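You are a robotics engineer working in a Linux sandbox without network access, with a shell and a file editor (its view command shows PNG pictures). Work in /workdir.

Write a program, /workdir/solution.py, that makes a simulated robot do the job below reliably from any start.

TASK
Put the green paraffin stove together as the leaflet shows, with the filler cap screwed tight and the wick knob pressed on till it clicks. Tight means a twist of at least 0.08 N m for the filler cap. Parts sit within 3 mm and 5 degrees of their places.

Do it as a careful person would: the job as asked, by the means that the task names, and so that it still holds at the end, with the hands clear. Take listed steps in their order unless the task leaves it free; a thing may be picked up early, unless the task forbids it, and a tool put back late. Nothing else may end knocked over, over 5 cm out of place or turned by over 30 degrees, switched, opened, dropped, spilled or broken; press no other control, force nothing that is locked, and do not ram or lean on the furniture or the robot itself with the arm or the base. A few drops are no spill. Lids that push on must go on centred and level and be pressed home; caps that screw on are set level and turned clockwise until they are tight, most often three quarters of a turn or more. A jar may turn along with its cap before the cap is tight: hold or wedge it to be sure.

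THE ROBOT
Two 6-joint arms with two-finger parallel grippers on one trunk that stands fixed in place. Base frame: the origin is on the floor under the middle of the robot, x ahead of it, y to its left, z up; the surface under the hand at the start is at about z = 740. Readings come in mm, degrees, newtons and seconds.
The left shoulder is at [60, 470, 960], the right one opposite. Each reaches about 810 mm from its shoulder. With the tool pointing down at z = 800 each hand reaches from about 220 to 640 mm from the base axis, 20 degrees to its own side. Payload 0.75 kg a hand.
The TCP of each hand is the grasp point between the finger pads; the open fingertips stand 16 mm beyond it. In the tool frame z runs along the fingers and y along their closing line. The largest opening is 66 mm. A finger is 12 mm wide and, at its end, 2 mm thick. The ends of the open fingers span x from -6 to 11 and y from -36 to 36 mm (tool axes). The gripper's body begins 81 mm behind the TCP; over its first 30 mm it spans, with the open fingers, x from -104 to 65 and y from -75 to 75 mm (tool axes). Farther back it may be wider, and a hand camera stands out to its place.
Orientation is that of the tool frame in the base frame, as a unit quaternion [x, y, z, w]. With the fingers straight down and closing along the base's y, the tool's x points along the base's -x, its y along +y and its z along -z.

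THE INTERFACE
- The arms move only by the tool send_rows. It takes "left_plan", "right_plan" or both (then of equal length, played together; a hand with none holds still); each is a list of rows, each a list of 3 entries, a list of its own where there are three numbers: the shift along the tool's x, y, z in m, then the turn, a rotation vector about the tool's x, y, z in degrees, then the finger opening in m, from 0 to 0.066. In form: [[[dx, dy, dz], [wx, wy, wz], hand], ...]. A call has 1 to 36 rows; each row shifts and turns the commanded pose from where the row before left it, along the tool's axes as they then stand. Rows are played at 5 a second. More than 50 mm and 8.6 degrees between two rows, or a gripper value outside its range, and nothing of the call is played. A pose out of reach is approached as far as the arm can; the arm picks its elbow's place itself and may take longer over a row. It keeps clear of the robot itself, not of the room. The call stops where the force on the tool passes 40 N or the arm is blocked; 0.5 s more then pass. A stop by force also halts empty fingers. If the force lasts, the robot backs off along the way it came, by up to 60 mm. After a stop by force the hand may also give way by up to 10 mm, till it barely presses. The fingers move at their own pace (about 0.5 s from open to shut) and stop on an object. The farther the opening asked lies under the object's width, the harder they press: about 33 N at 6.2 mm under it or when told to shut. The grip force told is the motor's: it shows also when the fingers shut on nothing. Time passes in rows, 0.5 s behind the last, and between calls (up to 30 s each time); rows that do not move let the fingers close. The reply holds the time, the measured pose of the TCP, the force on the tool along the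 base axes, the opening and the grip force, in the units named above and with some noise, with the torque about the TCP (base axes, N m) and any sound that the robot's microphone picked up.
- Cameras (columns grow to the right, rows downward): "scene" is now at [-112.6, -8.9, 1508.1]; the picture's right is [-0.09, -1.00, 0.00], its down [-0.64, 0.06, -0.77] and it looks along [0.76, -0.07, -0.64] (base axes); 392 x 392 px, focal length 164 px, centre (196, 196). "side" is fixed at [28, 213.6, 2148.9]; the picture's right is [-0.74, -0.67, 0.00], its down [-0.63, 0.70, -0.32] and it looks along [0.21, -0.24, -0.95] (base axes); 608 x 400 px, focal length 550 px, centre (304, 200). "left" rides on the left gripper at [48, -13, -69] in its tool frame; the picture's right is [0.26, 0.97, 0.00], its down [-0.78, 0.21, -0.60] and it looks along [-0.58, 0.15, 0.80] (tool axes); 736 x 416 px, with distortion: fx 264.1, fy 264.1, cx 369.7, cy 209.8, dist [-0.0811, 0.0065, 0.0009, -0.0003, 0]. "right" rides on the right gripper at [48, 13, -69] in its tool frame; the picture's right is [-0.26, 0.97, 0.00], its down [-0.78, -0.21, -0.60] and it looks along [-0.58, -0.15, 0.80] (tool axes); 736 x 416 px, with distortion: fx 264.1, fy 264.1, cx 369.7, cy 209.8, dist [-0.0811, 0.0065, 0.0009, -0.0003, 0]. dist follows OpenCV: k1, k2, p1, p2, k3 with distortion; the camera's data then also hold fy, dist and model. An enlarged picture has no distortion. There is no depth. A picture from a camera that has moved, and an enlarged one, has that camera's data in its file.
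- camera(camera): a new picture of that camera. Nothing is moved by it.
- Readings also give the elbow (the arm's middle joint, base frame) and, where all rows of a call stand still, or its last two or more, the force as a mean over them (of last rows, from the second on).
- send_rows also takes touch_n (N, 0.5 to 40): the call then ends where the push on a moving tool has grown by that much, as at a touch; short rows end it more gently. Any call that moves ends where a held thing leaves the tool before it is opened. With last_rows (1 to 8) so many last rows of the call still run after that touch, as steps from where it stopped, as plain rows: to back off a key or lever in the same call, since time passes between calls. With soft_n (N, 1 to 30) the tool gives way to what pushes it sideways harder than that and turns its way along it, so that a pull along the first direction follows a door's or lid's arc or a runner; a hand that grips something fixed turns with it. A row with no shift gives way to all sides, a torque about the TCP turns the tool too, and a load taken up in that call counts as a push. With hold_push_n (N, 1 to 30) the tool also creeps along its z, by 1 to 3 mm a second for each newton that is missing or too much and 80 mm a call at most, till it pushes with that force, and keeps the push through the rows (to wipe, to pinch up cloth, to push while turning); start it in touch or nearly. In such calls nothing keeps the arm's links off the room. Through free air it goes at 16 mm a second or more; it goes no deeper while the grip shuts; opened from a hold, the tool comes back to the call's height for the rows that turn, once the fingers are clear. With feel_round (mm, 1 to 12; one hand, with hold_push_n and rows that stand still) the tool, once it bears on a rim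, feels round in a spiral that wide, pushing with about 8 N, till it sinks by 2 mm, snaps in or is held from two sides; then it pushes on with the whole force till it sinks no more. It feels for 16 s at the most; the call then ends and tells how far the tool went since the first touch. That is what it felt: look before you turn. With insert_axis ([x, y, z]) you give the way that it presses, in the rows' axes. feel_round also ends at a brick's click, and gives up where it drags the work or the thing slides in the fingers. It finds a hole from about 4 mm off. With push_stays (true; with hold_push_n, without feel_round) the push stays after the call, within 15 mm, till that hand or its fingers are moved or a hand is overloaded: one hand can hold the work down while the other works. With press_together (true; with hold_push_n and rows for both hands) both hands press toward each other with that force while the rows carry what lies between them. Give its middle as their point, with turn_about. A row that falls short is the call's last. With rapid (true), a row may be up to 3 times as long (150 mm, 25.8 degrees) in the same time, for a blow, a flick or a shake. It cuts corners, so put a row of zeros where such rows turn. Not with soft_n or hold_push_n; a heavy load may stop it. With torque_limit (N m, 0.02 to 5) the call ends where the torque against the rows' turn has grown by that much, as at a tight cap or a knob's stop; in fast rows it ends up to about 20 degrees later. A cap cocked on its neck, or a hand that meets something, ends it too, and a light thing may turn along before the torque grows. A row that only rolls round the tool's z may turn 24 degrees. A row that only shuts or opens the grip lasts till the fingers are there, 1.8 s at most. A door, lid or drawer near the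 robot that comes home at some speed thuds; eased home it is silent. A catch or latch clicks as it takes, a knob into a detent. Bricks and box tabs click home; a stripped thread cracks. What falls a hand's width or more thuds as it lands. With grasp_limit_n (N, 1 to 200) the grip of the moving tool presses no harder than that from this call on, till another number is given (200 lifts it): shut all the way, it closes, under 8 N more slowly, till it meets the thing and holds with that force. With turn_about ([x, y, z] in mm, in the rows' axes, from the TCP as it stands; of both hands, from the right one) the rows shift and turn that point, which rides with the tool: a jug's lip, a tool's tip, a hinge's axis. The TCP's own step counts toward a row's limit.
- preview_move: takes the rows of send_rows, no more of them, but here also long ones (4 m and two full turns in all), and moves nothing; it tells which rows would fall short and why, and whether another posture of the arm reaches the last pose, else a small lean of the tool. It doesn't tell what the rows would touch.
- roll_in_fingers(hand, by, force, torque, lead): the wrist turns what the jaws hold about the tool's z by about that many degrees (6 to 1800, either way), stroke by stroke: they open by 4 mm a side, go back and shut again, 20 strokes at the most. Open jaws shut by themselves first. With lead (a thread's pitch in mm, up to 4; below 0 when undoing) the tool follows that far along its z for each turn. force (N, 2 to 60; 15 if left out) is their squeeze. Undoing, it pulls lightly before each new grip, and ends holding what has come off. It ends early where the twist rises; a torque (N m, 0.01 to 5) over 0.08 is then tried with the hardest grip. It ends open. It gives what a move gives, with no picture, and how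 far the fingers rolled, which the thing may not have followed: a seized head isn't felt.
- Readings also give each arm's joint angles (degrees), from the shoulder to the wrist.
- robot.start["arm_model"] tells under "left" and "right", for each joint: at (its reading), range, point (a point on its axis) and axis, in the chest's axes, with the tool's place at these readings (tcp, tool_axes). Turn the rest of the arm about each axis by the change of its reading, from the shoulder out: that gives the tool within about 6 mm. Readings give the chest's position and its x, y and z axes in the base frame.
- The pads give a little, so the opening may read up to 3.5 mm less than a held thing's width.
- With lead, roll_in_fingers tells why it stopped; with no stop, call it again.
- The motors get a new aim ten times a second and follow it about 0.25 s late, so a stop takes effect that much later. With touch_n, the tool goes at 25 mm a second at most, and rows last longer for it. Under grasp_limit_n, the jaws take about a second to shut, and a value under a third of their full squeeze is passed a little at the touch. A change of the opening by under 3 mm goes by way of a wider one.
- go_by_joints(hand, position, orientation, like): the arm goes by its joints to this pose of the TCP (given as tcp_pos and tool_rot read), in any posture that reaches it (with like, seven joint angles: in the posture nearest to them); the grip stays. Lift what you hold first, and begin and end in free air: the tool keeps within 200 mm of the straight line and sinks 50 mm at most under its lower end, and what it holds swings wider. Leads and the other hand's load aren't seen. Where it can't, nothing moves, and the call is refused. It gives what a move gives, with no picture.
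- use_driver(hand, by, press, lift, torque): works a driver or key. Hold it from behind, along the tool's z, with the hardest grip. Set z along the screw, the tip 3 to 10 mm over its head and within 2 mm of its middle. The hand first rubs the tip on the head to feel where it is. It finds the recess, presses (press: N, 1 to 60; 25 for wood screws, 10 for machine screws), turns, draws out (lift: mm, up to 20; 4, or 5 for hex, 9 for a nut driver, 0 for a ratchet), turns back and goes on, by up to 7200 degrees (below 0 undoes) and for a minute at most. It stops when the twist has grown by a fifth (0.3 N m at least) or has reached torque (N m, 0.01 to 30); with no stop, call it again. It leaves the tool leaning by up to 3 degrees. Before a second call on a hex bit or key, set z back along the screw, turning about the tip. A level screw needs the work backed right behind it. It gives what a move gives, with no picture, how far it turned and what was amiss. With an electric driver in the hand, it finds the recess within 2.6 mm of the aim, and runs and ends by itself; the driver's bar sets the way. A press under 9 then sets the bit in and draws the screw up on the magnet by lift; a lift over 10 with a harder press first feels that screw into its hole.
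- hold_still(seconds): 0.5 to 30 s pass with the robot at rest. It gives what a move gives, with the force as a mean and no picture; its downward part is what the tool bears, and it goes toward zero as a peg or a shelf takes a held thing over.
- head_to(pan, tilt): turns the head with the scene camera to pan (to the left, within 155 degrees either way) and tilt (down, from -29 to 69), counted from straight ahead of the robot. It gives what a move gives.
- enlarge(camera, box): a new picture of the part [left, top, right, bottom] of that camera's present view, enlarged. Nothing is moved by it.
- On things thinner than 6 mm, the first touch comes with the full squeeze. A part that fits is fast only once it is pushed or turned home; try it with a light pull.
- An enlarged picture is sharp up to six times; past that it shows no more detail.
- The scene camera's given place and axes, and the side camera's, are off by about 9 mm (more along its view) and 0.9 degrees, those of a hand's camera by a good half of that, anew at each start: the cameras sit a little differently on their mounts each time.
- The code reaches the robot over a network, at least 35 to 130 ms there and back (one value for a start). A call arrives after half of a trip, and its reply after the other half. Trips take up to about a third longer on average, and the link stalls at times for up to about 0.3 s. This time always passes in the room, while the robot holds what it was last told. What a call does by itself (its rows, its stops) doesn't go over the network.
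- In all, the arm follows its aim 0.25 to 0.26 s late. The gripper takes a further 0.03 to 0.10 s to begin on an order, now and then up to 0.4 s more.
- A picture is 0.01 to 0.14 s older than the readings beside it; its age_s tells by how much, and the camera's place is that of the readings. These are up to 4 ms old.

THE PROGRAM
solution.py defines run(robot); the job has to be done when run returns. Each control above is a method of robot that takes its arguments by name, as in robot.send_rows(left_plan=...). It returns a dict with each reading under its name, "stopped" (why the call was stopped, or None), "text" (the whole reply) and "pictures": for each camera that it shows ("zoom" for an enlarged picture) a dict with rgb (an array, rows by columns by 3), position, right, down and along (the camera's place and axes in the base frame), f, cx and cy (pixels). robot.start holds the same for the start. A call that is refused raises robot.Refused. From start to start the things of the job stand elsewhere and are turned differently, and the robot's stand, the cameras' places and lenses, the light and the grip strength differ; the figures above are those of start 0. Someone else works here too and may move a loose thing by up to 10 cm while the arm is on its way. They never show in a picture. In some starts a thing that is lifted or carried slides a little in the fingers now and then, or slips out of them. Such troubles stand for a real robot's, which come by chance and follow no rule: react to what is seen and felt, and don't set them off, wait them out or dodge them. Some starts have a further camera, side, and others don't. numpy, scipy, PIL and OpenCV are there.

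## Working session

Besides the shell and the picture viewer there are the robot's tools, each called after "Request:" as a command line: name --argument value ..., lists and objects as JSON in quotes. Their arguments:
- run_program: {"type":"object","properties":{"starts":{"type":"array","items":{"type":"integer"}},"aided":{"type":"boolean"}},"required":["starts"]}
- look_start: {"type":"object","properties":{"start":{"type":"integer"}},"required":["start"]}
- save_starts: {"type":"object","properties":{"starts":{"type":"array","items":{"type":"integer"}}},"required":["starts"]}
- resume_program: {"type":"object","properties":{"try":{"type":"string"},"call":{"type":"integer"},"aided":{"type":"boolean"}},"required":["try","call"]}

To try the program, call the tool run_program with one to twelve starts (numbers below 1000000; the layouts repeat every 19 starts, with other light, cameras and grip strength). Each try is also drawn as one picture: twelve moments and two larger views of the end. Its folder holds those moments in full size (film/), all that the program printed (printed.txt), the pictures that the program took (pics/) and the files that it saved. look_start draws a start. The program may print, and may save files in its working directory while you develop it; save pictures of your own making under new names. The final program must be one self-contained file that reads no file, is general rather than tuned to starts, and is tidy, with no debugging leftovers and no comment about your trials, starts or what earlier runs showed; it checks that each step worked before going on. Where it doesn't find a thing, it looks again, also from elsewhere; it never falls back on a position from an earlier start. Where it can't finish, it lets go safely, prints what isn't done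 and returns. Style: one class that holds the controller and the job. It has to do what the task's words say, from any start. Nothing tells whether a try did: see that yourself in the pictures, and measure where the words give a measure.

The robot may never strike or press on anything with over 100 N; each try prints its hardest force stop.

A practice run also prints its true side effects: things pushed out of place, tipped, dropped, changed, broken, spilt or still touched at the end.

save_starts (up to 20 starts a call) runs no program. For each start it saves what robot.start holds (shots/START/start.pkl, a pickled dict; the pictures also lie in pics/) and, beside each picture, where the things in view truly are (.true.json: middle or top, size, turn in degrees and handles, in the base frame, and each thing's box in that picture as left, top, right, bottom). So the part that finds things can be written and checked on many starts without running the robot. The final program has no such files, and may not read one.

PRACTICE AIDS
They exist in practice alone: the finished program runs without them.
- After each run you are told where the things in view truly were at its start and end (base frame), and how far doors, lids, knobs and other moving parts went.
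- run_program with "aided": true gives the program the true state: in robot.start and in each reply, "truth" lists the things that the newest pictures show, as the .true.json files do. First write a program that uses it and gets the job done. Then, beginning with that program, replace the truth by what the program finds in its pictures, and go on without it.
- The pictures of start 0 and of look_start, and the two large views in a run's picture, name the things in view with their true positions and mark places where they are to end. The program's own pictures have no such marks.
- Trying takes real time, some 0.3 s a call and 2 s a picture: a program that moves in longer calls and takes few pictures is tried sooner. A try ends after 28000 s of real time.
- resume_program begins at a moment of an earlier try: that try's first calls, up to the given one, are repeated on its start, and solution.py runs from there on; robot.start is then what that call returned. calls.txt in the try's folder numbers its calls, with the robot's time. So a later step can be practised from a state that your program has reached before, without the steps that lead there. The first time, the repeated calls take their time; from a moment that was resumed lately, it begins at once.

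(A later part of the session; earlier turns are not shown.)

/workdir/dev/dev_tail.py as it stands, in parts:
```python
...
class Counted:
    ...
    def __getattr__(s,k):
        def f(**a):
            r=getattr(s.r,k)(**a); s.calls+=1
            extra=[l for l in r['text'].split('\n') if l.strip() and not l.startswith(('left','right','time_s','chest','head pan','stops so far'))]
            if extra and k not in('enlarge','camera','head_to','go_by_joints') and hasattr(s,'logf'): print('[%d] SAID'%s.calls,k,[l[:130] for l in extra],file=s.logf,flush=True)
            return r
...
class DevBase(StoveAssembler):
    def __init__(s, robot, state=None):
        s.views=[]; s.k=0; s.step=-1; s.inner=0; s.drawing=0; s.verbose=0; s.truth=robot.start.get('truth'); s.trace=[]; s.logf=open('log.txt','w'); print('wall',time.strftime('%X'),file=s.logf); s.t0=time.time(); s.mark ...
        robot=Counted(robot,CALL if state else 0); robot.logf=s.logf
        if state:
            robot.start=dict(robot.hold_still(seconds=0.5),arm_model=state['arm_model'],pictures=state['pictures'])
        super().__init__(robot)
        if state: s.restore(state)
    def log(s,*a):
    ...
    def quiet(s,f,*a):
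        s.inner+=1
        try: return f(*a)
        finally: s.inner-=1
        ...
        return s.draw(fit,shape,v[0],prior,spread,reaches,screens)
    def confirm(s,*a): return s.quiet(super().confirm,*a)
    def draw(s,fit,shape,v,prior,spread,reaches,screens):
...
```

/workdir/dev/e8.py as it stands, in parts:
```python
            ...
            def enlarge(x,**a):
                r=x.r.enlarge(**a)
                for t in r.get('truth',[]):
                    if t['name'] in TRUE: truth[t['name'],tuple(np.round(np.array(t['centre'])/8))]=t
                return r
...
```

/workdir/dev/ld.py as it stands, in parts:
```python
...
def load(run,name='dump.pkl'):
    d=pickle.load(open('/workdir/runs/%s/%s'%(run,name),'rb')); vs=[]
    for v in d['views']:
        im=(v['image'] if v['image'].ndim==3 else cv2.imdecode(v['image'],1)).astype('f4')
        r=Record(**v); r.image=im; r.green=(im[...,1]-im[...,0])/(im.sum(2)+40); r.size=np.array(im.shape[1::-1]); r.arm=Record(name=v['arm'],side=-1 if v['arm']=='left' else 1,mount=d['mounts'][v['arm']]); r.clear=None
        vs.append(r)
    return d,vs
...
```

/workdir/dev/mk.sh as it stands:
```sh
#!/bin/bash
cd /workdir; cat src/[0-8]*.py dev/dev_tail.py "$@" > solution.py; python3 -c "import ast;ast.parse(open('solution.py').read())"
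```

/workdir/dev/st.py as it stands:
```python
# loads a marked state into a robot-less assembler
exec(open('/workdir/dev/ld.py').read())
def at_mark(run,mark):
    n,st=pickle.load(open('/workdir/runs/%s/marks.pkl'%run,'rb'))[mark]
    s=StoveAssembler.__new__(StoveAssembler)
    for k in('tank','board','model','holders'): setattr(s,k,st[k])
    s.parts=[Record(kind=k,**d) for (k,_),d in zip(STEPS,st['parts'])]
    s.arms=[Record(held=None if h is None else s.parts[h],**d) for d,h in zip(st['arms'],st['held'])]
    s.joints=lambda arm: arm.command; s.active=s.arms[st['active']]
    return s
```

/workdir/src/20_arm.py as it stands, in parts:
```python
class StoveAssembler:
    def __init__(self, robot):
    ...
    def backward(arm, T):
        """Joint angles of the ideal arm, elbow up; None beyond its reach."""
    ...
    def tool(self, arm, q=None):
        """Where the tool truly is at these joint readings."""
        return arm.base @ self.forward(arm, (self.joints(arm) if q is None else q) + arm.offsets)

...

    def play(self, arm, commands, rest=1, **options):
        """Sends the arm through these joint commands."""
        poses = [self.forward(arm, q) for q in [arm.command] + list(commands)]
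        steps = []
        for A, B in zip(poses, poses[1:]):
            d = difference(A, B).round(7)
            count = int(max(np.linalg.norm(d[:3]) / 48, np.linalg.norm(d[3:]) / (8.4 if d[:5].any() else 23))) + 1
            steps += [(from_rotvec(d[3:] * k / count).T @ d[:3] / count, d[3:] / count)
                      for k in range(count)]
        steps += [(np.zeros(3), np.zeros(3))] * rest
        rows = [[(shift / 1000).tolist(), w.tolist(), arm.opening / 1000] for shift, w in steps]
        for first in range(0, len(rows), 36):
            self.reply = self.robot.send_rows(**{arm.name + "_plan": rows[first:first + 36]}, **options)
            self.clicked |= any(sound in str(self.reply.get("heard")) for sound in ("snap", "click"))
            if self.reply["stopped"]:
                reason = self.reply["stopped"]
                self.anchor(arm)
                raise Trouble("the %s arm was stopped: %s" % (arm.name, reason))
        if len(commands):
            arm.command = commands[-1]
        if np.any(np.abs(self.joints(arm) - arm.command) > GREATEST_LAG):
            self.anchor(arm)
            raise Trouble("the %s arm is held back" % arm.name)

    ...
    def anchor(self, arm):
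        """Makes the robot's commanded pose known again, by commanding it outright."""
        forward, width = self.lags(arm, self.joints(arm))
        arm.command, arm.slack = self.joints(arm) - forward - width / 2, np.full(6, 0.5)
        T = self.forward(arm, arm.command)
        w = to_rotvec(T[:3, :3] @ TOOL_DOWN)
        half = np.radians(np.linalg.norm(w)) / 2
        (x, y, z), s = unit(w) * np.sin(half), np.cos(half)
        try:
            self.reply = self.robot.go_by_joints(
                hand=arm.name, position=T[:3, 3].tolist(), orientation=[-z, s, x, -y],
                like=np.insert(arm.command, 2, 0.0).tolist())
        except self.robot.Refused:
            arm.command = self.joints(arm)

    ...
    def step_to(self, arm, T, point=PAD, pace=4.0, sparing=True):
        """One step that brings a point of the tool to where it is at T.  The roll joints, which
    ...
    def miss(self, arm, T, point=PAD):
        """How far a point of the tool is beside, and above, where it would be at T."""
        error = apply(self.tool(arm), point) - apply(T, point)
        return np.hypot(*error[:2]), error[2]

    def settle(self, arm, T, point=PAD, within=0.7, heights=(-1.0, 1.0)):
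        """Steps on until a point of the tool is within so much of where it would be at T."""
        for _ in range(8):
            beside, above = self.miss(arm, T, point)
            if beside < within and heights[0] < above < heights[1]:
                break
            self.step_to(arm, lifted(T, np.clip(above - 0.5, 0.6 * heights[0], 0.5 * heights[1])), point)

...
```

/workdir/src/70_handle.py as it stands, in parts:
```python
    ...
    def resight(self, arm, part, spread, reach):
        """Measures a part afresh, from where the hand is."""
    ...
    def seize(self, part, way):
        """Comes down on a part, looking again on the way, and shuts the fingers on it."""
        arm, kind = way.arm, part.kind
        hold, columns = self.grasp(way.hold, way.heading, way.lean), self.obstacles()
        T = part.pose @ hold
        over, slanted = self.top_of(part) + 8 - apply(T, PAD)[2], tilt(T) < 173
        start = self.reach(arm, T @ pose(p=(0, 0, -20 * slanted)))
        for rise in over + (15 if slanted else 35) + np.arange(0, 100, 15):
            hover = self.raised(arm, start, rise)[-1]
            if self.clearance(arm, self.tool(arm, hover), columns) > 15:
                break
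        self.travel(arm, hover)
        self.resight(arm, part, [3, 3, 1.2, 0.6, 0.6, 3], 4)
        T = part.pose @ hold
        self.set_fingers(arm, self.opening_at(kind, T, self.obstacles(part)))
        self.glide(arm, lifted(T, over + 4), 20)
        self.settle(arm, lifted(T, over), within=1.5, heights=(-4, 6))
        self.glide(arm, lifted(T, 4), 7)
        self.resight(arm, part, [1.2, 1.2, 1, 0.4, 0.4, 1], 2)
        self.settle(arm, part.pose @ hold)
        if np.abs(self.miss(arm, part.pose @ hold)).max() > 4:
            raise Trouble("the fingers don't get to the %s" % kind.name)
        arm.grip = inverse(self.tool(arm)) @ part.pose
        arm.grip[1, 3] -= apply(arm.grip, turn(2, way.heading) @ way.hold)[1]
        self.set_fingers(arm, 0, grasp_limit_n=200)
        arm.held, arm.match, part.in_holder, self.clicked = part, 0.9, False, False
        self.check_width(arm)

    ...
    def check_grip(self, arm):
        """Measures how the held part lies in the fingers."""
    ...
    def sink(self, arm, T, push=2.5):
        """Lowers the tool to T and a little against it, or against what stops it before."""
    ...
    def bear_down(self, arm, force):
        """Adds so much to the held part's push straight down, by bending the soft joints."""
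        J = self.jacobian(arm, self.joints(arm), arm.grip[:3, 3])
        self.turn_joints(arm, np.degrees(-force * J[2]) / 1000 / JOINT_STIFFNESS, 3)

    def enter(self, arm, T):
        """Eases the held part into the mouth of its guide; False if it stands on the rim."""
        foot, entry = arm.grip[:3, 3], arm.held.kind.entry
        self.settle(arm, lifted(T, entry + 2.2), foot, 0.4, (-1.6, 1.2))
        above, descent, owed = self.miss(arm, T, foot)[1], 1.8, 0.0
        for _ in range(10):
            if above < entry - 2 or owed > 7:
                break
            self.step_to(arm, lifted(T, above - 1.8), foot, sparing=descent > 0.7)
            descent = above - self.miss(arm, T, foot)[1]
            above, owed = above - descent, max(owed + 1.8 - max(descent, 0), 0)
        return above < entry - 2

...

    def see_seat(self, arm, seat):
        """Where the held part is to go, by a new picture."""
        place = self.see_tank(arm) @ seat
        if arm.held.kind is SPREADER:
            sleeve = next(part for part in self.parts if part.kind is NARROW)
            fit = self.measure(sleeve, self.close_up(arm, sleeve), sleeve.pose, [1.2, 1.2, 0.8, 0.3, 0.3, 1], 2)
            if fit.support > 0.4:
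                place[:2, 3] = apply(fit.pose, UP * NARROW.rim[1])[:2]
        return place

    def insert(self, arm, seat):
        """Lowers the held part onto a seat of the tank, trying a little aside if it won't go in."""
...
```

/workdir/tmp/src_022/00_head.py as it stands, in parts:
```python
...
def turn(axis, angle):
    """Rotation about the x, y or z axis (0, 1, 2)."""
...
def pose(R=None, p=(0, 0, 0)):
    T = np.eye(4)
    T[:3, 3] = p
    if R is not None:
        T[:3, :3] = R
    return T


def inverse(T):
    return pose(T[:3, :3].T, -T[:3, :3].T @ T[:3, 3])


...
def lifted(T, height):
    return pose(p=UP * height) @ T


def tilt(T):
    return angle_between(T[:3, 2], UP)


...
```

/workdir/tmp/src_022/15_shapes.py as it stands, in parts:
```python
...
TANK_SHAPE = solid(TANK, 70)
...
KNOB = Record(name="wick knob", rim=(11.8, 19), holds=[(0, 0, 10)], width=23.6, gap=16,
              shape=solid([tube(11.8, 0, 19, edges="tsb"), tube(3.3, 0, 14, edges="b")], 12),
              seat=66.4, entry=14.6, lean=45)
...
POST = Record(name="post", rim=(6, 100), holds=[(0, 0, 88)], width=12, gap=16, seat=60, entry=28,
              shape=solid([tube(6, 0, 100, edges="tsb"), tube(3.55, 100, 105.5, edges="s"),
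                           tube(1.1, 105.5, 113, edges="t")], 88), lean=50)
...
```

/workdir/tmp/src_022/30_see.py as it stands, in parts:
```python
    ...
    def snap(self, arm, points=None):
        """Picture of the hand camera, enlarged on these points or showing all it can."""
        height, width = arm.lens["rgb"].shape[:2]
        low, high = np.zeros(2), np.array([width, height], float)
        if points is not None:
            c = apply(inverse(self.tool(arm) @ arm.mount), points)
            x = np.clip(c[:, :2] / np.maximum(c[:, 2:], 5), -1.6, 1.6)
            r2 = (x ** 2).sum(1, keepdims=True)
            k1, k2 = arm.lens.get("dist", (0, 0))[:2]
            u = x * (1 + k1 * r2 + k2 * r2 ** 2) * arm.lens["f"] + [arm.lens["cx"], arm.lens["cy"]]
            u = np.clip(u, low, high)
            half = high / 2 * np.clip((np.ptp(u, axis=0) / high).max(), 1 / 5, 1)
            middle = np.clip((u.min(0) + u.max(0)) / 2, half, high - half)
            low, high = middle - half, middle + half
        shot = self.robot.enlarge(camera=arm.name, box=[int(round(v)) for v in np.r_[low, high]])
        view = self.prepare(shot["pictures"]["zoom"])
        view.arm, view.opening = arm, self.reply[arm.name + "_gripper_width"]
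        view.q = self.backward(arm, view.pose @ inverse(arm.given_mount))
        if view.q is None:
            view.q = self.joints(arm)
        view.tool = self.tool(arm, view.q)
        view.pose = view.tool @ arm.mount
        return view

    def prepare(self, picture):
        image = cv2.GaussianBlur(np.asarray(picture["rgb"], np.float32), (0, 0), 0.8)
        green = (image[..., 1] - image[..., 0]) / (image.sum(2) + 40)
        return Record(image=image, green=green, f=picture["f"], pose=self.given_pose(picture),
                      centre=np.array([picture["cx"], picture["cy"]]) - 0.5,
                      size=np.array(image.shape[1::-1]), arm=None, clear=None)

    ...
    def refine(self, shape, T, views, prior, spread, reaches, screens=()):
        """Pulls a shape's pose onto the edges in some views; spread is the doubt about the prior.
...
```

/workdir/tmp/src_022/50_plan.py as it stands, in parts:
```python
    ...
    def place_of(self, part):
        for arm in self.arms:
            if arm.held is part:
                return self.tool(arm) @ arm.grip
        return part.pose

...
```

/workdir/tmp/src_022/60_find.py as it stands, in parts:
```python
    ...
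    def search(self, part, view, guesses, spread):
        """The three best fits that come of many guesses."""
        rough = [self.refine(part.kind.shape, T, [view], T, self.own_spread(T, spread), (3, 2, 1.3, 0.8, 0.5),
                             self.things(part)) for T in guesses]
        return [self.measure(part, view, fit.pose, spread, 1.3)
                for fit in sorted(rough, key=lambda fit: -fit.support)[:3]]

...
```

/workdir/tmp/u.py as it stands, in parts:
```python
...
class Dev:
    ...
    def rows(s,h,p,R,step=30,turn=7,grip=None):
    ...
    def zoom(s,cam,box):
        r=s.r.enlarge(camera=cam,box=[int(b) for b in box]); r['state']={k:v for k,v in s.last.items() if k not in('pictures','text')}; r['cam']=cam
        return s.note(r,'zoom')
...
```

```bash
cd /workdir && python3 - <<'EOF'
def sub(f,a,b,n=1):
    s=open('src/'+f).read(); assert s.count(a)>=1,(f,a); open('src/'+f,'w').write(s.replace(a,b,n))
s=open('src/70_handle.py').read()
a=s.index('    def enter(self, arm, T):'); b=s.index('    def see_seat(self')
s=s[:a]+'''    def descend(self, arm, T, until, stride):
        """Steps down towards T, keeping over it, till so far above it; False if something stops that."""
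        foot = arm.grip[:3, 3]
        above, descent, owed = self.miss(arm, T, foot)[1], stride, 0.0
        for _ in range(14):
            if above < until or owed > 5 + stride:
                break
            self.step_to(arm, lifted(T, above - stride), foot, sparing=descent > 0.4 * stride)
            descent = above - self.miss(arm, T, foot)[1]
            above, owed = above - descent, max(owed + stride - max(descent, 0), 0)
        return above < until

    def enter(self, arm, T):
        """Eases the held part into the mouth of its guide, a post well down it; False if it is stopped."""
        kind = arm.held.kind
        self.settle(arm, lifted(T, kind.entry + 2.2), arm.grip[:3, 3], 0.4, (-1.6, 1.2))
        return self.descend(arm, T, kind.entry - 2, 1.8) and (kind is not POST or self.descend(arm, T, 4, 3.2))

    def drive_home(self, arm, place):
        """Pushes the held part down its guide, the knob till it clicks; False if it sticks."""
        knob, height, stalls = arm.held.kind is KNOB, np.inf, 0
        self.sink(arm, place @ inverse(arm.grip))
        while not (knob and self.clicked):
            self.check_grip(arm)
            before, height = height, (self.place_of(arm.held) - place)[2, 3]
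            stalls += before - height < (0.7 if knob else 3)
            if stalls == (5 if knob else 2) or height < 2.6 and not knob:
                return height < (1.2 if knob else 2.6)
            self.bear_down(arm, 3.5)
        return True

'''+s[b:]
open('src/70_handle.py','w').write(s)
sub('70_handle.py',"        self.resight(arm, part, [3, 3, 1.2, 0.6, 0.6, 3], 4)\n","""        doubt = 0.6 if tilt(part.pose) < 1.5 else 2
        self.resight(arm, part, [3, 3, 2 * doubt, doubt, doubt, 3], 4)
""")
sub('70_handle.py',"part.pose @ hold)).max() > 4:","part.pose @ hold)).max() > 5:")
sub('20_arm.py','''            self.reply = self.robot.send_rows(**{arm.name + "_plan": rows[first:first + 36]}, **options)
            self.clicked |= any(sound in str(self.reply.get("heard")) for sound in ("snap", "click"))
''','''            self.reply = self.listen(self.robot.send_rows(**{arm.name + "_plan": rows[first:first + 36]}, **options))
''')
sub('20_arm.py','''    def play(self''','''    def listen(self, reply):
        self.clicked |= any(sound in str(reply.get("heard")) for sound in ("snap", "click"))
        return reply

    def play(self''')
sub('20_arm.py','''            self.reply = self.robot.go_by_joints(
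                hand=arm.name, position=T[:3, 3].tolist(), orientation=[-z, s, x, -y],
                like=np.insert(arm.command, 2, 0.0).tolist())
''','''            self.reply = self.listen(self.robot.go_by_joints(
                hand=arm.name, position=T[:3, 3].tolist(), orientation=[-z, s, x, -y],
                like=np.insert(arm.command, 2, 0.0).tolist()))
''')
sub('30_see.py',"shot = self.robot.enlarge(camera=arm.name, box=[int(round(v)) for v in np.r_[low, high]])","shot = self.listen(self.robot.enlarge(camera=arm.name, box=[int(round(v)) for v in np.r_[low, high]]))")
s=open('dev/dev_tail.py').read()
s=s.replace("    def confirm(s,*a)","    def search(s,*a): return s.quiet(super().search,*a)\n    def confirm(s,*a)")
s=s.replace("            if extra and k not in(","            if r.get('heard') and k!='send_rows' and hasattr(s,'logf'): print('[%d] SAID'%s.calls,k,'heard',r['heard'],file=s.logf,flush=True)\n            if extra and k not in(")
s=s.replace("        super().__init__(robot)\n","        super().__init__(robot)\n")
open('dev/dev_tail.py','w').write(s)
EOF
grep -n "def drive_home" -A3 dev/dev_tail.py | head; python3 dev/mock.py 11 | cut -c1-250
grep -v "step miss" runs/022_start56/log.txt | sed -n '/MARK survey/,/ENTER/p' | cut -c1-150;  grep -h "^\[[0-9 ]*\] cal" runs/022*/log.txt | cut -c1-200
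```

```text
113:    def drive_home(s,arm,place):
114-        r=super().drive_home(arm,place); s.log('HOME',r,'clicked',s.clicked,s.place_of(arm.held)[:3,3]-place[:3,3]); return r
115-    def roll(s,arm,angle,pace,**o):
116-        r=super().roll(arm,angle,pace,**o); s.log('  roll %.0f'%angle,'q6 %.1f'%s.joints(arm)[5],'Mz',r,'w',s.reply[arm.name+'_gripper_width'],'z %.1f'%apply(inverse(s.tank)@s.tool(arm),arm.grip[:3,3])[2]); return r
11 [425. -30.] 550s 377calls 84pics cpu16 cap:r0/3(e68) knob:r5/19(e64) narr:r20/5(e72) wide:l25/10(e61) spre:r10/4(e52) shie:r15/5(e67) post:r20/6(e46) post:r15/5(e46) post:r0/3(e66) supp:l30/11(e44)
[81 212] MARK survey real 457
[81 212] PICK filler cap right [-2.7  0.   7. ] 0 232.8687839968714 at [321.85 -82.5  747.9 ] tilt 31 cost 17
[83 236] fit CAP pic 83 sup 0.74/66 d [-0.5  0.3  0.1 -0.2  0.4  0. ] tilt 31.7
[93 247] fit CAP pic 93 sup 0.72/73 d [ 0.2  0.1  0.1 -0.1 -0.1 -0. ] tilt 31.7
[105 257] held CAP pic 105 sup 0.69/66 d [ 0.   0.1  0.2  0.3  0.2 -0. ] tilt 31.0
[105 257] picked width 29.0 24.3 grip [-1.12 -0.1  20.28]
[105 257] MARK held0 real 519
[109 275] held CAP pic 109 sup 0.70/65 d [-0.   0.1 -0.  -0.9  0.   0. ] tilt 0.6
[110 275] fit TANK pic 110 sup 0.80/285 d [-0.  -0.4 -0.2 -0.  -0.1 -0. ] tilt 0.1
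[123 286] ENTER True [-0.77 -0.82  2.04] tilt 0.2
[55 137] cal [424.52 120.41 752.26] [1.1 0.9 0.7 1.5 0.9 1.1 1.1 0.6 1.1 2.4 1.  0.7 2.3 1.6 1.5 1.8 0.8 1.2 0.9 1.2 1.5 1.2 1.2 1.1 1.5 0.7]
[55 146] cal [419.7  123.35 752.24] [   1.2    2.4    1.     1.3    1.8    1.1    1.4 1006.9    1.1    3.9    0.7    1.5    1.5    2.6    2.1    1.7    0.5    0.6    0.9    1.     1.1    1.     0.7   
[56 132] cal [429.89  18.14 752.61] [1.8 0.9 0.9 0.8 1.1 0.7 0.5 1.3 0.7 1.5 0.7 0.6 0.7 0.8 0.8 1.1 0.8 0.3 0.7 0.8 1.7 0.8 0.9 1.1 0.5 0.8]
[56 132] cal [522.71 172.06 752.61] [   1.4    1.2    1.7    2.7    3.4    1.     1.7 1045.     0.8    2.1    1.6    1.9    2.     0.6    1.1    1.4    0.5    0.5    0.3    2.1    0.7    0.4    0.8   
[55 116] cal [522.81  20.87 751.68] [1.5 0.9 1.4 1.4 0.7 0.9 2.3 1.3 0.9 1.2 0.4 1.4 1.1 0.9 1.  0.8 0.3 1.4 0.7 1.  1.  0.7 0.9 0.4 0.7 0.8]
[56 134] cal [477.76 167.47 751.51] [1.8 1.3 1.3 1.5 1.6 1.1 1.5 1.6 1.2 4.2 1.2 1.9 0.8 1.5 1.  1.1 1.8 2.2 0.7 1.  1.3 0.7 1.2 2.3 3.6 0.3]
[55 131] cal [423.01 123.28 752.  ] [1.2 1.1 1.1 1.2 0.3 0.2 1.  1.2 0.3 1.2 1.  0.9 1.3 1.1 0.9 0.7 0.8 1.1 0.4 0.6 1.  0.4 1.  0.6 1.5]
[57 128] cal [478.58 -30.42 752.45] [1.6 0.9 1.1 0.8 2.1 0.7 0.7 1.3 0.8 1.4 1.2 0.6 0.8 0.9 0.3 0.7 0.8 0.8 0.6 0.8 0.7 0.7 1.  0.6 1.2 0.8]
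```

```bash
cd /workdir && ls runs/022_start43/pics | head -30 | tr '\n' ' '; cat runs/022_start43/pics/$(ls runs/022_start43/pics | grep json | sed -n 12p) | head -c 600; echo; cat > tmp/t.py <<'EOF'
exec(open('dev/st.py').read())
import json,os
from PIL import Image
for run in ('022_start43','022_start45','022_start44','022_start51'):
    s=at_mark(run,'cal'); n=pickle.load(open('runs/%s/marks.pkl'%run,'rb'))['cal'][0]; out=[]
    for f in sorted(glob.glob('runs/%s/pics/*zoom.json'%run)):
        k=int(os.path.basename(f).split('_')[0])
        if k>n: break
        j=json.load(open(f)); j['rgb']=np.array(Image.open(f[:-5]+'.png').convert('RGB'))
        if j['rgb'].shape[0]==j['rgb'].shape[1]: continue
        v=s.prepare(j); best=None
        for arm in s.arms:
            q=s.backward(arm,v.pose@inverse(arm.given_mount))
            if q is None: continue
            w=Record(**v.__dict__); w.arm=arm; w.opening=66; w.tool=s.tool(arm,q); w.pose=w.tool@arm.mount
            fits=[s.refine(TANK_SHAPE,s.tank@pose(turn(2,y)),[w],s.tank@pose(turn(2,y)),[20,20,20,6,6,6],(3,2,1.5,1,.6,.5)) for y in (0,120,240)]
            if best is None or fits[0].support>best[0].support: best=fits
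        if best and best[0].count>200: out.append('%d:%.2f/%.2f'%(k,best[0].support,max(best[1].support,best[2].support)))
    print(run,' '.join(out))
EOF
python3 tmp/t.py
```

```text
000_left.json 000_left.png 000_right.json 000_right.png 000_scene.json 000_scene.png 000_side.json 000_side.png 007_zoom.json 007_zoom.png 010_zoom.json 010_zoom.png 012_zoom.json 012_zoom.png 015_zoom.json 015_zoom.png 018_zoom.json 018_zoom.png 021_zoom.json 021_zoom.png 022_zoom.json 022_zoom.png 025_zoom.json 025_zoom.png 027_zoom.json 027_zoom.png 028_zoom.json 028_zoom.png 032_zoom.json 032_zoom.png {"position": [416.7, 266.4, 1025.0], "right": [-0.2145, 0.7889, -0.5759], "down": [0.9296, 0.3458, 0.1273], "along": [0.2996, -0.5081, -0.8076], "f": 395.7, "cx": 304.1, "cy": 329.6, "age_s": 0.042}
022_start43 10:0.75/0.65 12:0.78/0.70 15:0.76/0.67 18:0.82/0.71 21:0.75/0.65 22:0.75/0.65 25:0.83/0.73 27:0.81/0.72 28:0.87/0.74 32:0.76/0.65 34:0.78/0.67 37:0.78/0.68 39:0.74/0.64 44:0.65/0.57 47:0.69/0.60 50:0.71/0.62 53:0.80/0.71
022_start45 11:0.78/0.68 14:0.77/0.67 16:0.78/0.69 19:0.76/0.66 21:0.78/0.69 22:0.80/0.81 25:0.77/0.66 27:0.78/0.70 28:0.85/0.71 32:0.83/0.71 34:0.81/0.71 37:0.79/0.68 40:0.72/0.63 45:0.73/0.65 48:0.80/0.72 50:0.80/0.72 53:0.77/0.69 56:0.76/0.66
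022_start44 11:0.78/0.70 14:0.75/0.65 17:0.79/0.67 19:0.84/0.76 22:0.84/0.76 23:0.86/0.75 25:0.79/0.69 28:0.73/0.65 29:0.75/0.67 32:0.77/0.69 34:0.87/0.77 37:0.73/0.65 40:0.81/0.71 45:0.78/0.66 47:0.79/0.69 50:0.82/0.73 52:0.73/0.63 55:0.77/0.69 56:0.76/0.68
022_start51 11:0.78/0.69 14:0.77/0.68 17:0.73/0.63 20:0.78/0.66 23:0.75/0.68 24:0.79/0.69 27:0.83/0.75 30:0.79/0.68 31:0.79/0.75 33:0.75/0.65 36:0.79/0.68 38:0.85/0.75 41:0.84/0.73 46:0.84/0.74 48:0.77/0.66 51:0.84/0.75 53:0.76/0.68 56:0.77/0.68
```

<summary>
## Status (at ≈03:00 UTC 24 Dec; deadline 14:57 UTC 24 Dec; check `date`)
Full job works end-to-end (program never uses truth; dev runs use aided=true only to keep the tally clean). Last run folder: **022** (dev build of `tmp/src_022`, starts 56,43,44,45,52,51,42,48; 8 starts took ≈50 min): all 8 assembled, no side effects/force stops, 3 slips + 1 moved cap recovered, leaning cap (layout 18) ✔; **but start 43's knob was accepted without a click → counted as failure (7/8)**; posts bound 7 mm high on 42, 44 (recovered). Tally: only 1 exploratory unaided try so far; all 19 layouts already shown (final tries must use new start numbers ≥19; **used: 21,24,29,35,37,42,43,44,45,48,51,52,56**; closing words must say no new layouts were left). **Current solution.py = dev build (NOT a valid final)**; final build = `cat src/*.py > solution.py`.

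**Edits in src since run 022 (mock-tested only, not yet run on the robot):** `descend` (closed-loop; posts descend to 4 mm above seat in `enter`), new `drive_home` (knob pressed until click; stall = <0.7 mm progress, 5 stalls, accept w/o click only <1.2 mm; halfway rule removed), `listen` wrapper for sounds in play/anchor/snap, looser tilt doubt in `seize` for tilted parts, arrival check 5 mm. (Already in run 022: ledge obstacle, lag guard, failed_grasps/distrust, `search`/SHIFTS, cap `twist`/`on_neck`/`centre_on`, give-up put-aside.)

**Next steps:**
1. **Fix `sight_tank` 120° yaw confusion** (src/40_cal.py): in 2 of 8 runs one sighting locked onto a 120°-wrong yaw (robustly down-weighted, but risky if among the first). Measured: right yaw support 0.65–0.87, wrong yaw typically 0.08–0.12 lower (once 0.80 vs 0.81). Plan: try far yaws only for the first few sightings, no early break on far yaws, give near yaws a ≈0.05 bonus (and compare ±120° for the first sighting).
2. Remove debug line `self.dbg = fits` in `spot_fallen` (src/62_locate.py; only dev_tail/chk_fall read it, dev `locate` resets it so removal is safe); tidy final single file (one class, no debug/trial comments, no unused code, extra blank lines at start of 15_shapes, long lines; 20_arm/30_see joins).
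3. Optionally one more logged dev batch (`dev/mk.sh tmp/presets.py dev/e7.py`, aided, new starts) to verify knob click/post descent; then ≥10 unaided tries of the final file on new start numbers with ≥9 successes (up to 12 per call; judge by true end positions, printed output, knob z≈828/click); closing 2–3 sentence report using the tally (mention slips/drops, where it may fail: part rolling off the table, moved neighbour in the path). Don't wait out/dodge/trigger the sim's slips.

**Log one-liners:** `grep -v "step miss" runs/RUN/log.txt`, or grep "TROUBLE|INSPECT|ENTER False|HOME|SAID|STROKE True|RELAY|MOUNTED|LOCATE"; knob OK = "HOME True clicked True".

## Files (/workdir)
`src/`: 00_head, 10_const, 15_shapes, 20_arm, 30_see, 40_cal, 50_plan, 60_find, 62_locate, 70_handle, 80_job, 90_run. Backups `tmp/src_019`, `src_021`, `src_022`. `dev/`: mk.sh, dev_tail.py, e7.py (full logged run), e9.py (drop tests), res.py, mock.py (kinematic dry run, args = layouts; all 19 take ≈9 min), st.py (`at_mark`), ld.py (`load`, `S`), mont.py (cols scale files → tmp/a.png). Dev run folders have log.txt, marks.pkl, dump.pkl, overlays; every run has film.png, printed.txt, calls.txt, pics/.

```bash
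cd /workdir && wc -l src/*.py && cat src/00_head.py src/10_const.py src/15_shapes.py
```

```text
  102 src/00_head.py
   33 src/10_const.py
   83 src/15_shapes.py
  213 src/20_arm.py
  174 src/30_see.py
  134 src/40_cal.py
  237 src/50_plan.py
   69 src/60_find.py
  178 src/62_locate.py
  246 src/70_handle.py
  182 src/80_job.py
    4 src/90_run.py
 1655 total
"""Assembles the paraffin wick stove in the order of its leaflet.

Lengths are in mm and angles in degrees; poses are 4 x 4 matrices in the base frame.
The arms first calibrate themselves on the tank.  Each part is then found with a hand
camera, measured again in the fingers, lowered onto its seat and looked at once more.
"""
from itertools import product
from types import SimpleNamespace as Record

import cv2
import numpy as np

UP = np.array([0.0, 0.0, 1.0])


def turn(axis, angle):
    """Rotation about the x, y or z axis (0, 1, 2)."""
    c, s = np.cos(np.radians(angle)), np.sin(np.radians(angle))
    i, j = (axis + 1) % 3, (axis + 2) % 3
    R = np.eye(3)
    R[i, i], R[j, j], R[j, i], R[i, j] = c, c, s, -s
    return R


def from_rotvec(w):
    return cv2.Rodrigues(np.radians(np.array(w, float)))[0]


def to_rotvec(R):
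    w = np.array([R[2, 1] - R[1, 2], R[0, 2] - R[2, 0], R[1, 0] - R[0, 1]]) / 2
    sine = np.linalg.norm(w)
    return np.degrees(w * np.arctan2(sine, (np.trace(R) - 1) / 2) / max(sine, 1e-12))


def from_quaternion(q):
    v, w = np.array(q[:3], float), q[3]
    return from_rotvec(unit(v) * 2 * np.degrees(np.arctan2(np.linalg.norm(v), w)))


def unit(v):
    return v / np.maximum(np.linalg.norm(v, axis=-1, keepdims=True), 1e-12)


def angle_between(a, b):
    return np.degrees(np.arctan2(np.linalg.norm(np.cross(a, b)), np.dot(a, b)))


def swing(a, b):
    """The smallest rotation that takes direction a to direction b."""
    return from_rotvec(unit(np.cross(a, b)) * angle_between(a, b))


def pose(R=None, p=(0, 0, 0)):
    T = np.eye(4)
    T[:3, 3] = p
    if R is not None:
        T[:3, :3] = R
    return T


def inverse(T):
    return pose(T[:3, :3].T, -T[:3, :3].T @ T[:3, 3])


def apply(T, points):
    return np.asarray(points, float) @ T[:3, :3].T + T[:3, 3]


def nudge(d):
    """Pose from a shift and a rotation vector."""
    return pose(from_rotvec(d[3:]), d[:3])


def difference(A, B):
    """The nudge that takes A to B, in A's axes."""
    D = inverse(A) @ B
    return np.r_[D[:3, 3], to_rotvec(D[:3, :3])]


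def lifted(T, height):
    return pose(p=UP * height) @ T


def tilt(T):
    return angle_between(T[:3, 2], UP)


def tipped(heading, angle, point, along):
    """Pose of a part tipped towards a heading, with a point this far along its axis."""
    return pose(turn(2, heading) @ turn(1, angle), point) @ pose(p=-UP * along)


def ring(count, phase=0.0):
    a = np.radians(phase) + np.arange(count) * 2 * np.pi / count
    return np.c_[np.cos(a), np.sin(a), np.zeros(count)]


def tube(radius, low, high, bore=0.0, at=(0.0, 0.0), edges="ts"):
    """An upright cylinder; edges names those to look for: top, inner top, bottom, sides."""
    return Record(radius=radius, low=low, high=high, bore=bore, at=np.r_[at, 0.0], edges=edges)


# The arm: link lengths, usable joint ranges, and the joints' stiffness in N m per degree.
SHOULDER, UPPER_ARM, FOREARM, WRIST = (60.0, 470.0, 960.0), (59.55, 0.0, 300.0), 300.0, 200.0
TOOL_AXES = np.array([[0.0, 0, 1], [0, 1, 0], [-1, 0, 0]])
TOOL_DOWN = np.diag([-1.0, 1, -1])
JOINT_LOW = np.array([-60.0, -70, 24, -110, 16, -168])
JOINT_HIGH = np.array([110.0, 66, 150, 110, 112, 168])
JOINT_STIFFNESS = np.radians([43.0, 265, 227, 10, 37, 10.4])
GREATEST_LAG = np.array([9.0, 9, 9, 20, 15, 20])
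PARKED = np.array([5.0, -25, 105, 0, 95, 5])
EASY_ELBOW = 48.0
LEDGE, LEDGE_ROOM = (165.0, 800.0), 28.0
FULL_OPENING, NARROW_GAP = 66.0, 7.0
TRAVEL_ROOM, RELAY_COST, LYING = 26.0, 18.0, 55.0

# The tank, from the middle of its foot; x points from the filler neck to the far socket.
NECK, SPINDLE = (-81.6, 1.3), (41.5, -71.9)
SOCKET_CIRCLE = 72.0
SOCKETS = [tuple(SOCKET_CIRCLE * e[:2]) for e in ring(3)]
TANK = [tube(104.0, 0, 54, edges="t"), tube(96.0, 54, 60, edges=""),
        tube(52.0, 60, 66, edges="t"), tube(45.0, 66, 74, edges="t"),
        tube(25.5, 74, 81, 22.5, edges="ti"),
        tube(11.5, 60, 74, 9.1, NECK, "ti"),
        tube(8.1, 60, 66, 0, SPINDLE, "t"), tube(3.0, 66, 80, 0, SPINDLE, "")]
TANK += [tube(10.5, 60, 88, 7.3, at, "ti") for at in SOCKETS]
BOARD, BOARD_THICKNESS, DECK = np.array([[-150.0, 190.0], [-360.0, 360.0]]), 12.0, 60.0
SEARCHED = np.array([215.0, 440.0])
FIELDS = [(-40, -315, 80)] + [(x, y, 25) for y in (-285, -95, 95, 285) for x in (-65, 105)]


class Trouble(Exception):
    """A step that can't be done or didn't work."""




def solid(tubes, pivot, lines=()):
    return Record(tubes=tubes, pivot=UP * pivot, lines=[np.array(line, float) for line in lines])


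TANK_SHAPE = solid(TANK, 70)
FINS = [turn(2, angle) for angle in (60, 180, 300)]

# The kinds of parts, from the middle of their undersides.  rim: radius and height of the circle
# to find them by.  holds: where the fingertips go.  width: what lies between the fingers.
# seat: height in the tank's frame.  entry: height over the seat where the part meets its guide.
CAP = Record(name="filler cap", shape=solid([tube(14.9, 0, 15, edges="tsb")], 10), rim=(14.9, 15),
             holds=[(-2.7, 0, 7)], width=29.6, gap=16, seat=69.5, entry=4.5, lean=45)
KNOB = Record(name="wick knob", rim=(11.8, 19), holds=[(0, 0, 10)], width=23.6, gap=16,
              shape=solid([tube(11.8, 0, 19, edges="tsb"), tube(3.3, 0, 14, edges="b")], 12),
              seat=66.4, entry=14.6, lean=45)
NARROW = Record(name="narrow sleeve", shape=solid([tube(21.05, 0, 78, 18.7, edges="tisb")], 60),
                rim=(21.05, 78), holds=[(0, 0, 66)], width=42, gap=16, seat=74, entry=7, lean=45)
WIDE = Record(name="wide sleeve", shape=solid([tube(29.8, 0, 74, 27.7, edges="tisb")], 60),
              rim=(29.8, 74), holds=[(0, 0, 63)], width=59.6, gap=6.4, seat=74, entry=7, lean=45)
SPREADER = Record(name="flame spreader", rim=(24.5, 11), holds=[(0, 0, 18)], width=14.1, gap=16,
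                  shape=solid([tube(17, 0, 8, edges=""), tube(24.5, 8, 11, edges="t"),
                               tube(7.05, 11, 23), tube(4.9, 23, 25, edges="t")], 15),
                  seat=144, entry=8, lean=45)
SHIELD = Record(name="heat shield", shape=solid([tube(48.2, 0, 78, 46.5, edges="tisb")], 65),
                rim=(48.2, 78), holds=[(0, 47.2, 69), (0, -47.2, 69)], width=2.2, gap=16,
                seat=66, entry=8, lean=45)
POST = Record(name="post", rim=(6, 100), holds=[(0, 0, 88)], width=12, gap=16, seat=60, entry=28,
              shape=solid([tube(6, 0, 100, edges="tsb"), tube(3.55, 100, 105.5, edges="s"),
                           tube(1.1, 105.5, 113, edges="t")], 88), lean=50)
SUPPORT = Record(name="pot support", rim=(88, 2.6), holds=[(40, 0, 12), (-40, 0, 12)], width=6, gap=16,
                 shape=solid([tube(88, 0, 2.6, 39.2, edges="ti")]
                             + [tube(4.3, 0, 2.6, at=at, edges="t") for at in SOCKETS]
                             + [tube(2.9, 2.6, 22.7, at=r * R[:2, 0], edges="")
                                for R in FINS for r in range(36, 81, 4)], 10,
                             [(R @ [35, y, 23], R @ [80, y, 23]) for R in FINS for y in (-3, 3)]),
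                 seat=160, entry=13, lean=45)
STEPS = [(CAP, NECK), (KNOB, SPINDLE)] + [(kind, (0, 0)) for kind in (NARROW, WIDE, SPREADER, SHIELD)]
STEPS += [(POST, at) for at in SOCKETS] + [(SUPPORT, (0, 0))]
FASTENED = (CAP, KNOB)
MARKINGS = {NARROW.name: ("dots", 60), WIDE.name: ("dots", 56), POST.name: ("steel", 107)}
CAP_HOME, CAP_TWIST, CAP_GRIP, ROLL_FRICTION = 63.3, 0.08, 18.0, 0.045
CHOCKS, HOLDER = solid([tube(120, 0, 20)], 0), solid([tube(19, 0, 22)], 0)

# The hand, in the tool's axes.  A finger is a wedge, given as half spaces (normal, offset)
# from its inner face; PAD is the point of the fingertips that bears on a part.
FINGERTIP, PAD = 16.7, np.array([3.0, 0.0, 14.5])
SLIDES = np.array([pose(p=PAD) @ pose(turn(1, tilt), (x, 0, z)) @ pose(p=-PAD) for tilt in (0, -7, 7)
                   for x, z in ((0, 1.5), (0, 5), (0, 9), (0, -2.5), (3.5, 0), (-3.5, 0), (3.5, 5), (-3.5, 5))])
SHIFTS = np.array([pose(p=shift) for shift in np.r_[2 * ring(6), 4 * ring(10), 6 * ring(12)]])
FINGER_FACES = np.array([[0, 0, 1, 17.2], [0, -1, -0.1, -1.3], [0, 1, 0.43, 9.9], [0, 1, 0, 25.0],
                         [1, 0, 0.2, 12.3], [-1, 0, 0.36, 8.1], [0, 0, -1, 72.0]])


def finger_point(across, outward, back, side=1, opening=0.0):
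    """A point on a finger, this far back from its tip; across and outward run from 0 to 1."""
    x = (1 - across) * (-1.5 - 0.36 * back) + across * (8.37 + 0.2 * back)
    y = (1 - outward) * 0.1 * back + outward * min(2.13 + 0.43 * back, 24)
    return np.array([x, side * (opening / 2 + y), FINGERTIP - back])


def finger_shape(opening):
    """The edges of the fingers that their own camera sees."""
    ends = [((0.15, 0, 0), (0.85, 0, 0)), ((0, 0, 1), (0, 0, 26)), ((1, 1, 1), (1, 1, 26))]
    return solid([], FINGERTIP, [[finger_point(*end, side, opening) for end in line]
                                 for line in ends for side in (-1, 1)])


def block(x, y, z, step=1000.0):
    """Points on the faces of a box."""
    axes = [np.linspace(a, b, int((b - a) / step) + 2) for a, b in (x, y, z)]
    grid = np.stack(np.meshgrid(*axes), -1).reshape(-1, 3)
    return grid[np.any((grid == grid.min(0)) | (grid == grid.max(0)), axis=1)]


FINGER_POINTS = np.array([finger_point(across, outward, back, side) for side in (-1, 1)
                          for back in (0, 5, 10, 16, 23, 31, 40, 50, 62, 75)
                          for across in np.linspace(0, 1, 3 + back // 22) for outward in (0, 1)])
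BODY_POINTS = np.concatenate([block((-22, 22), (-76, 76), (-102, -70), 17),
                              block((22, 63), (-26, 26), (-96, -68), 15),
                              block((-112, -40), (-26, 26), (-135, -90), 19),
                              block((-38, 34), (-32, 32), (-225, -102), 28)])
```

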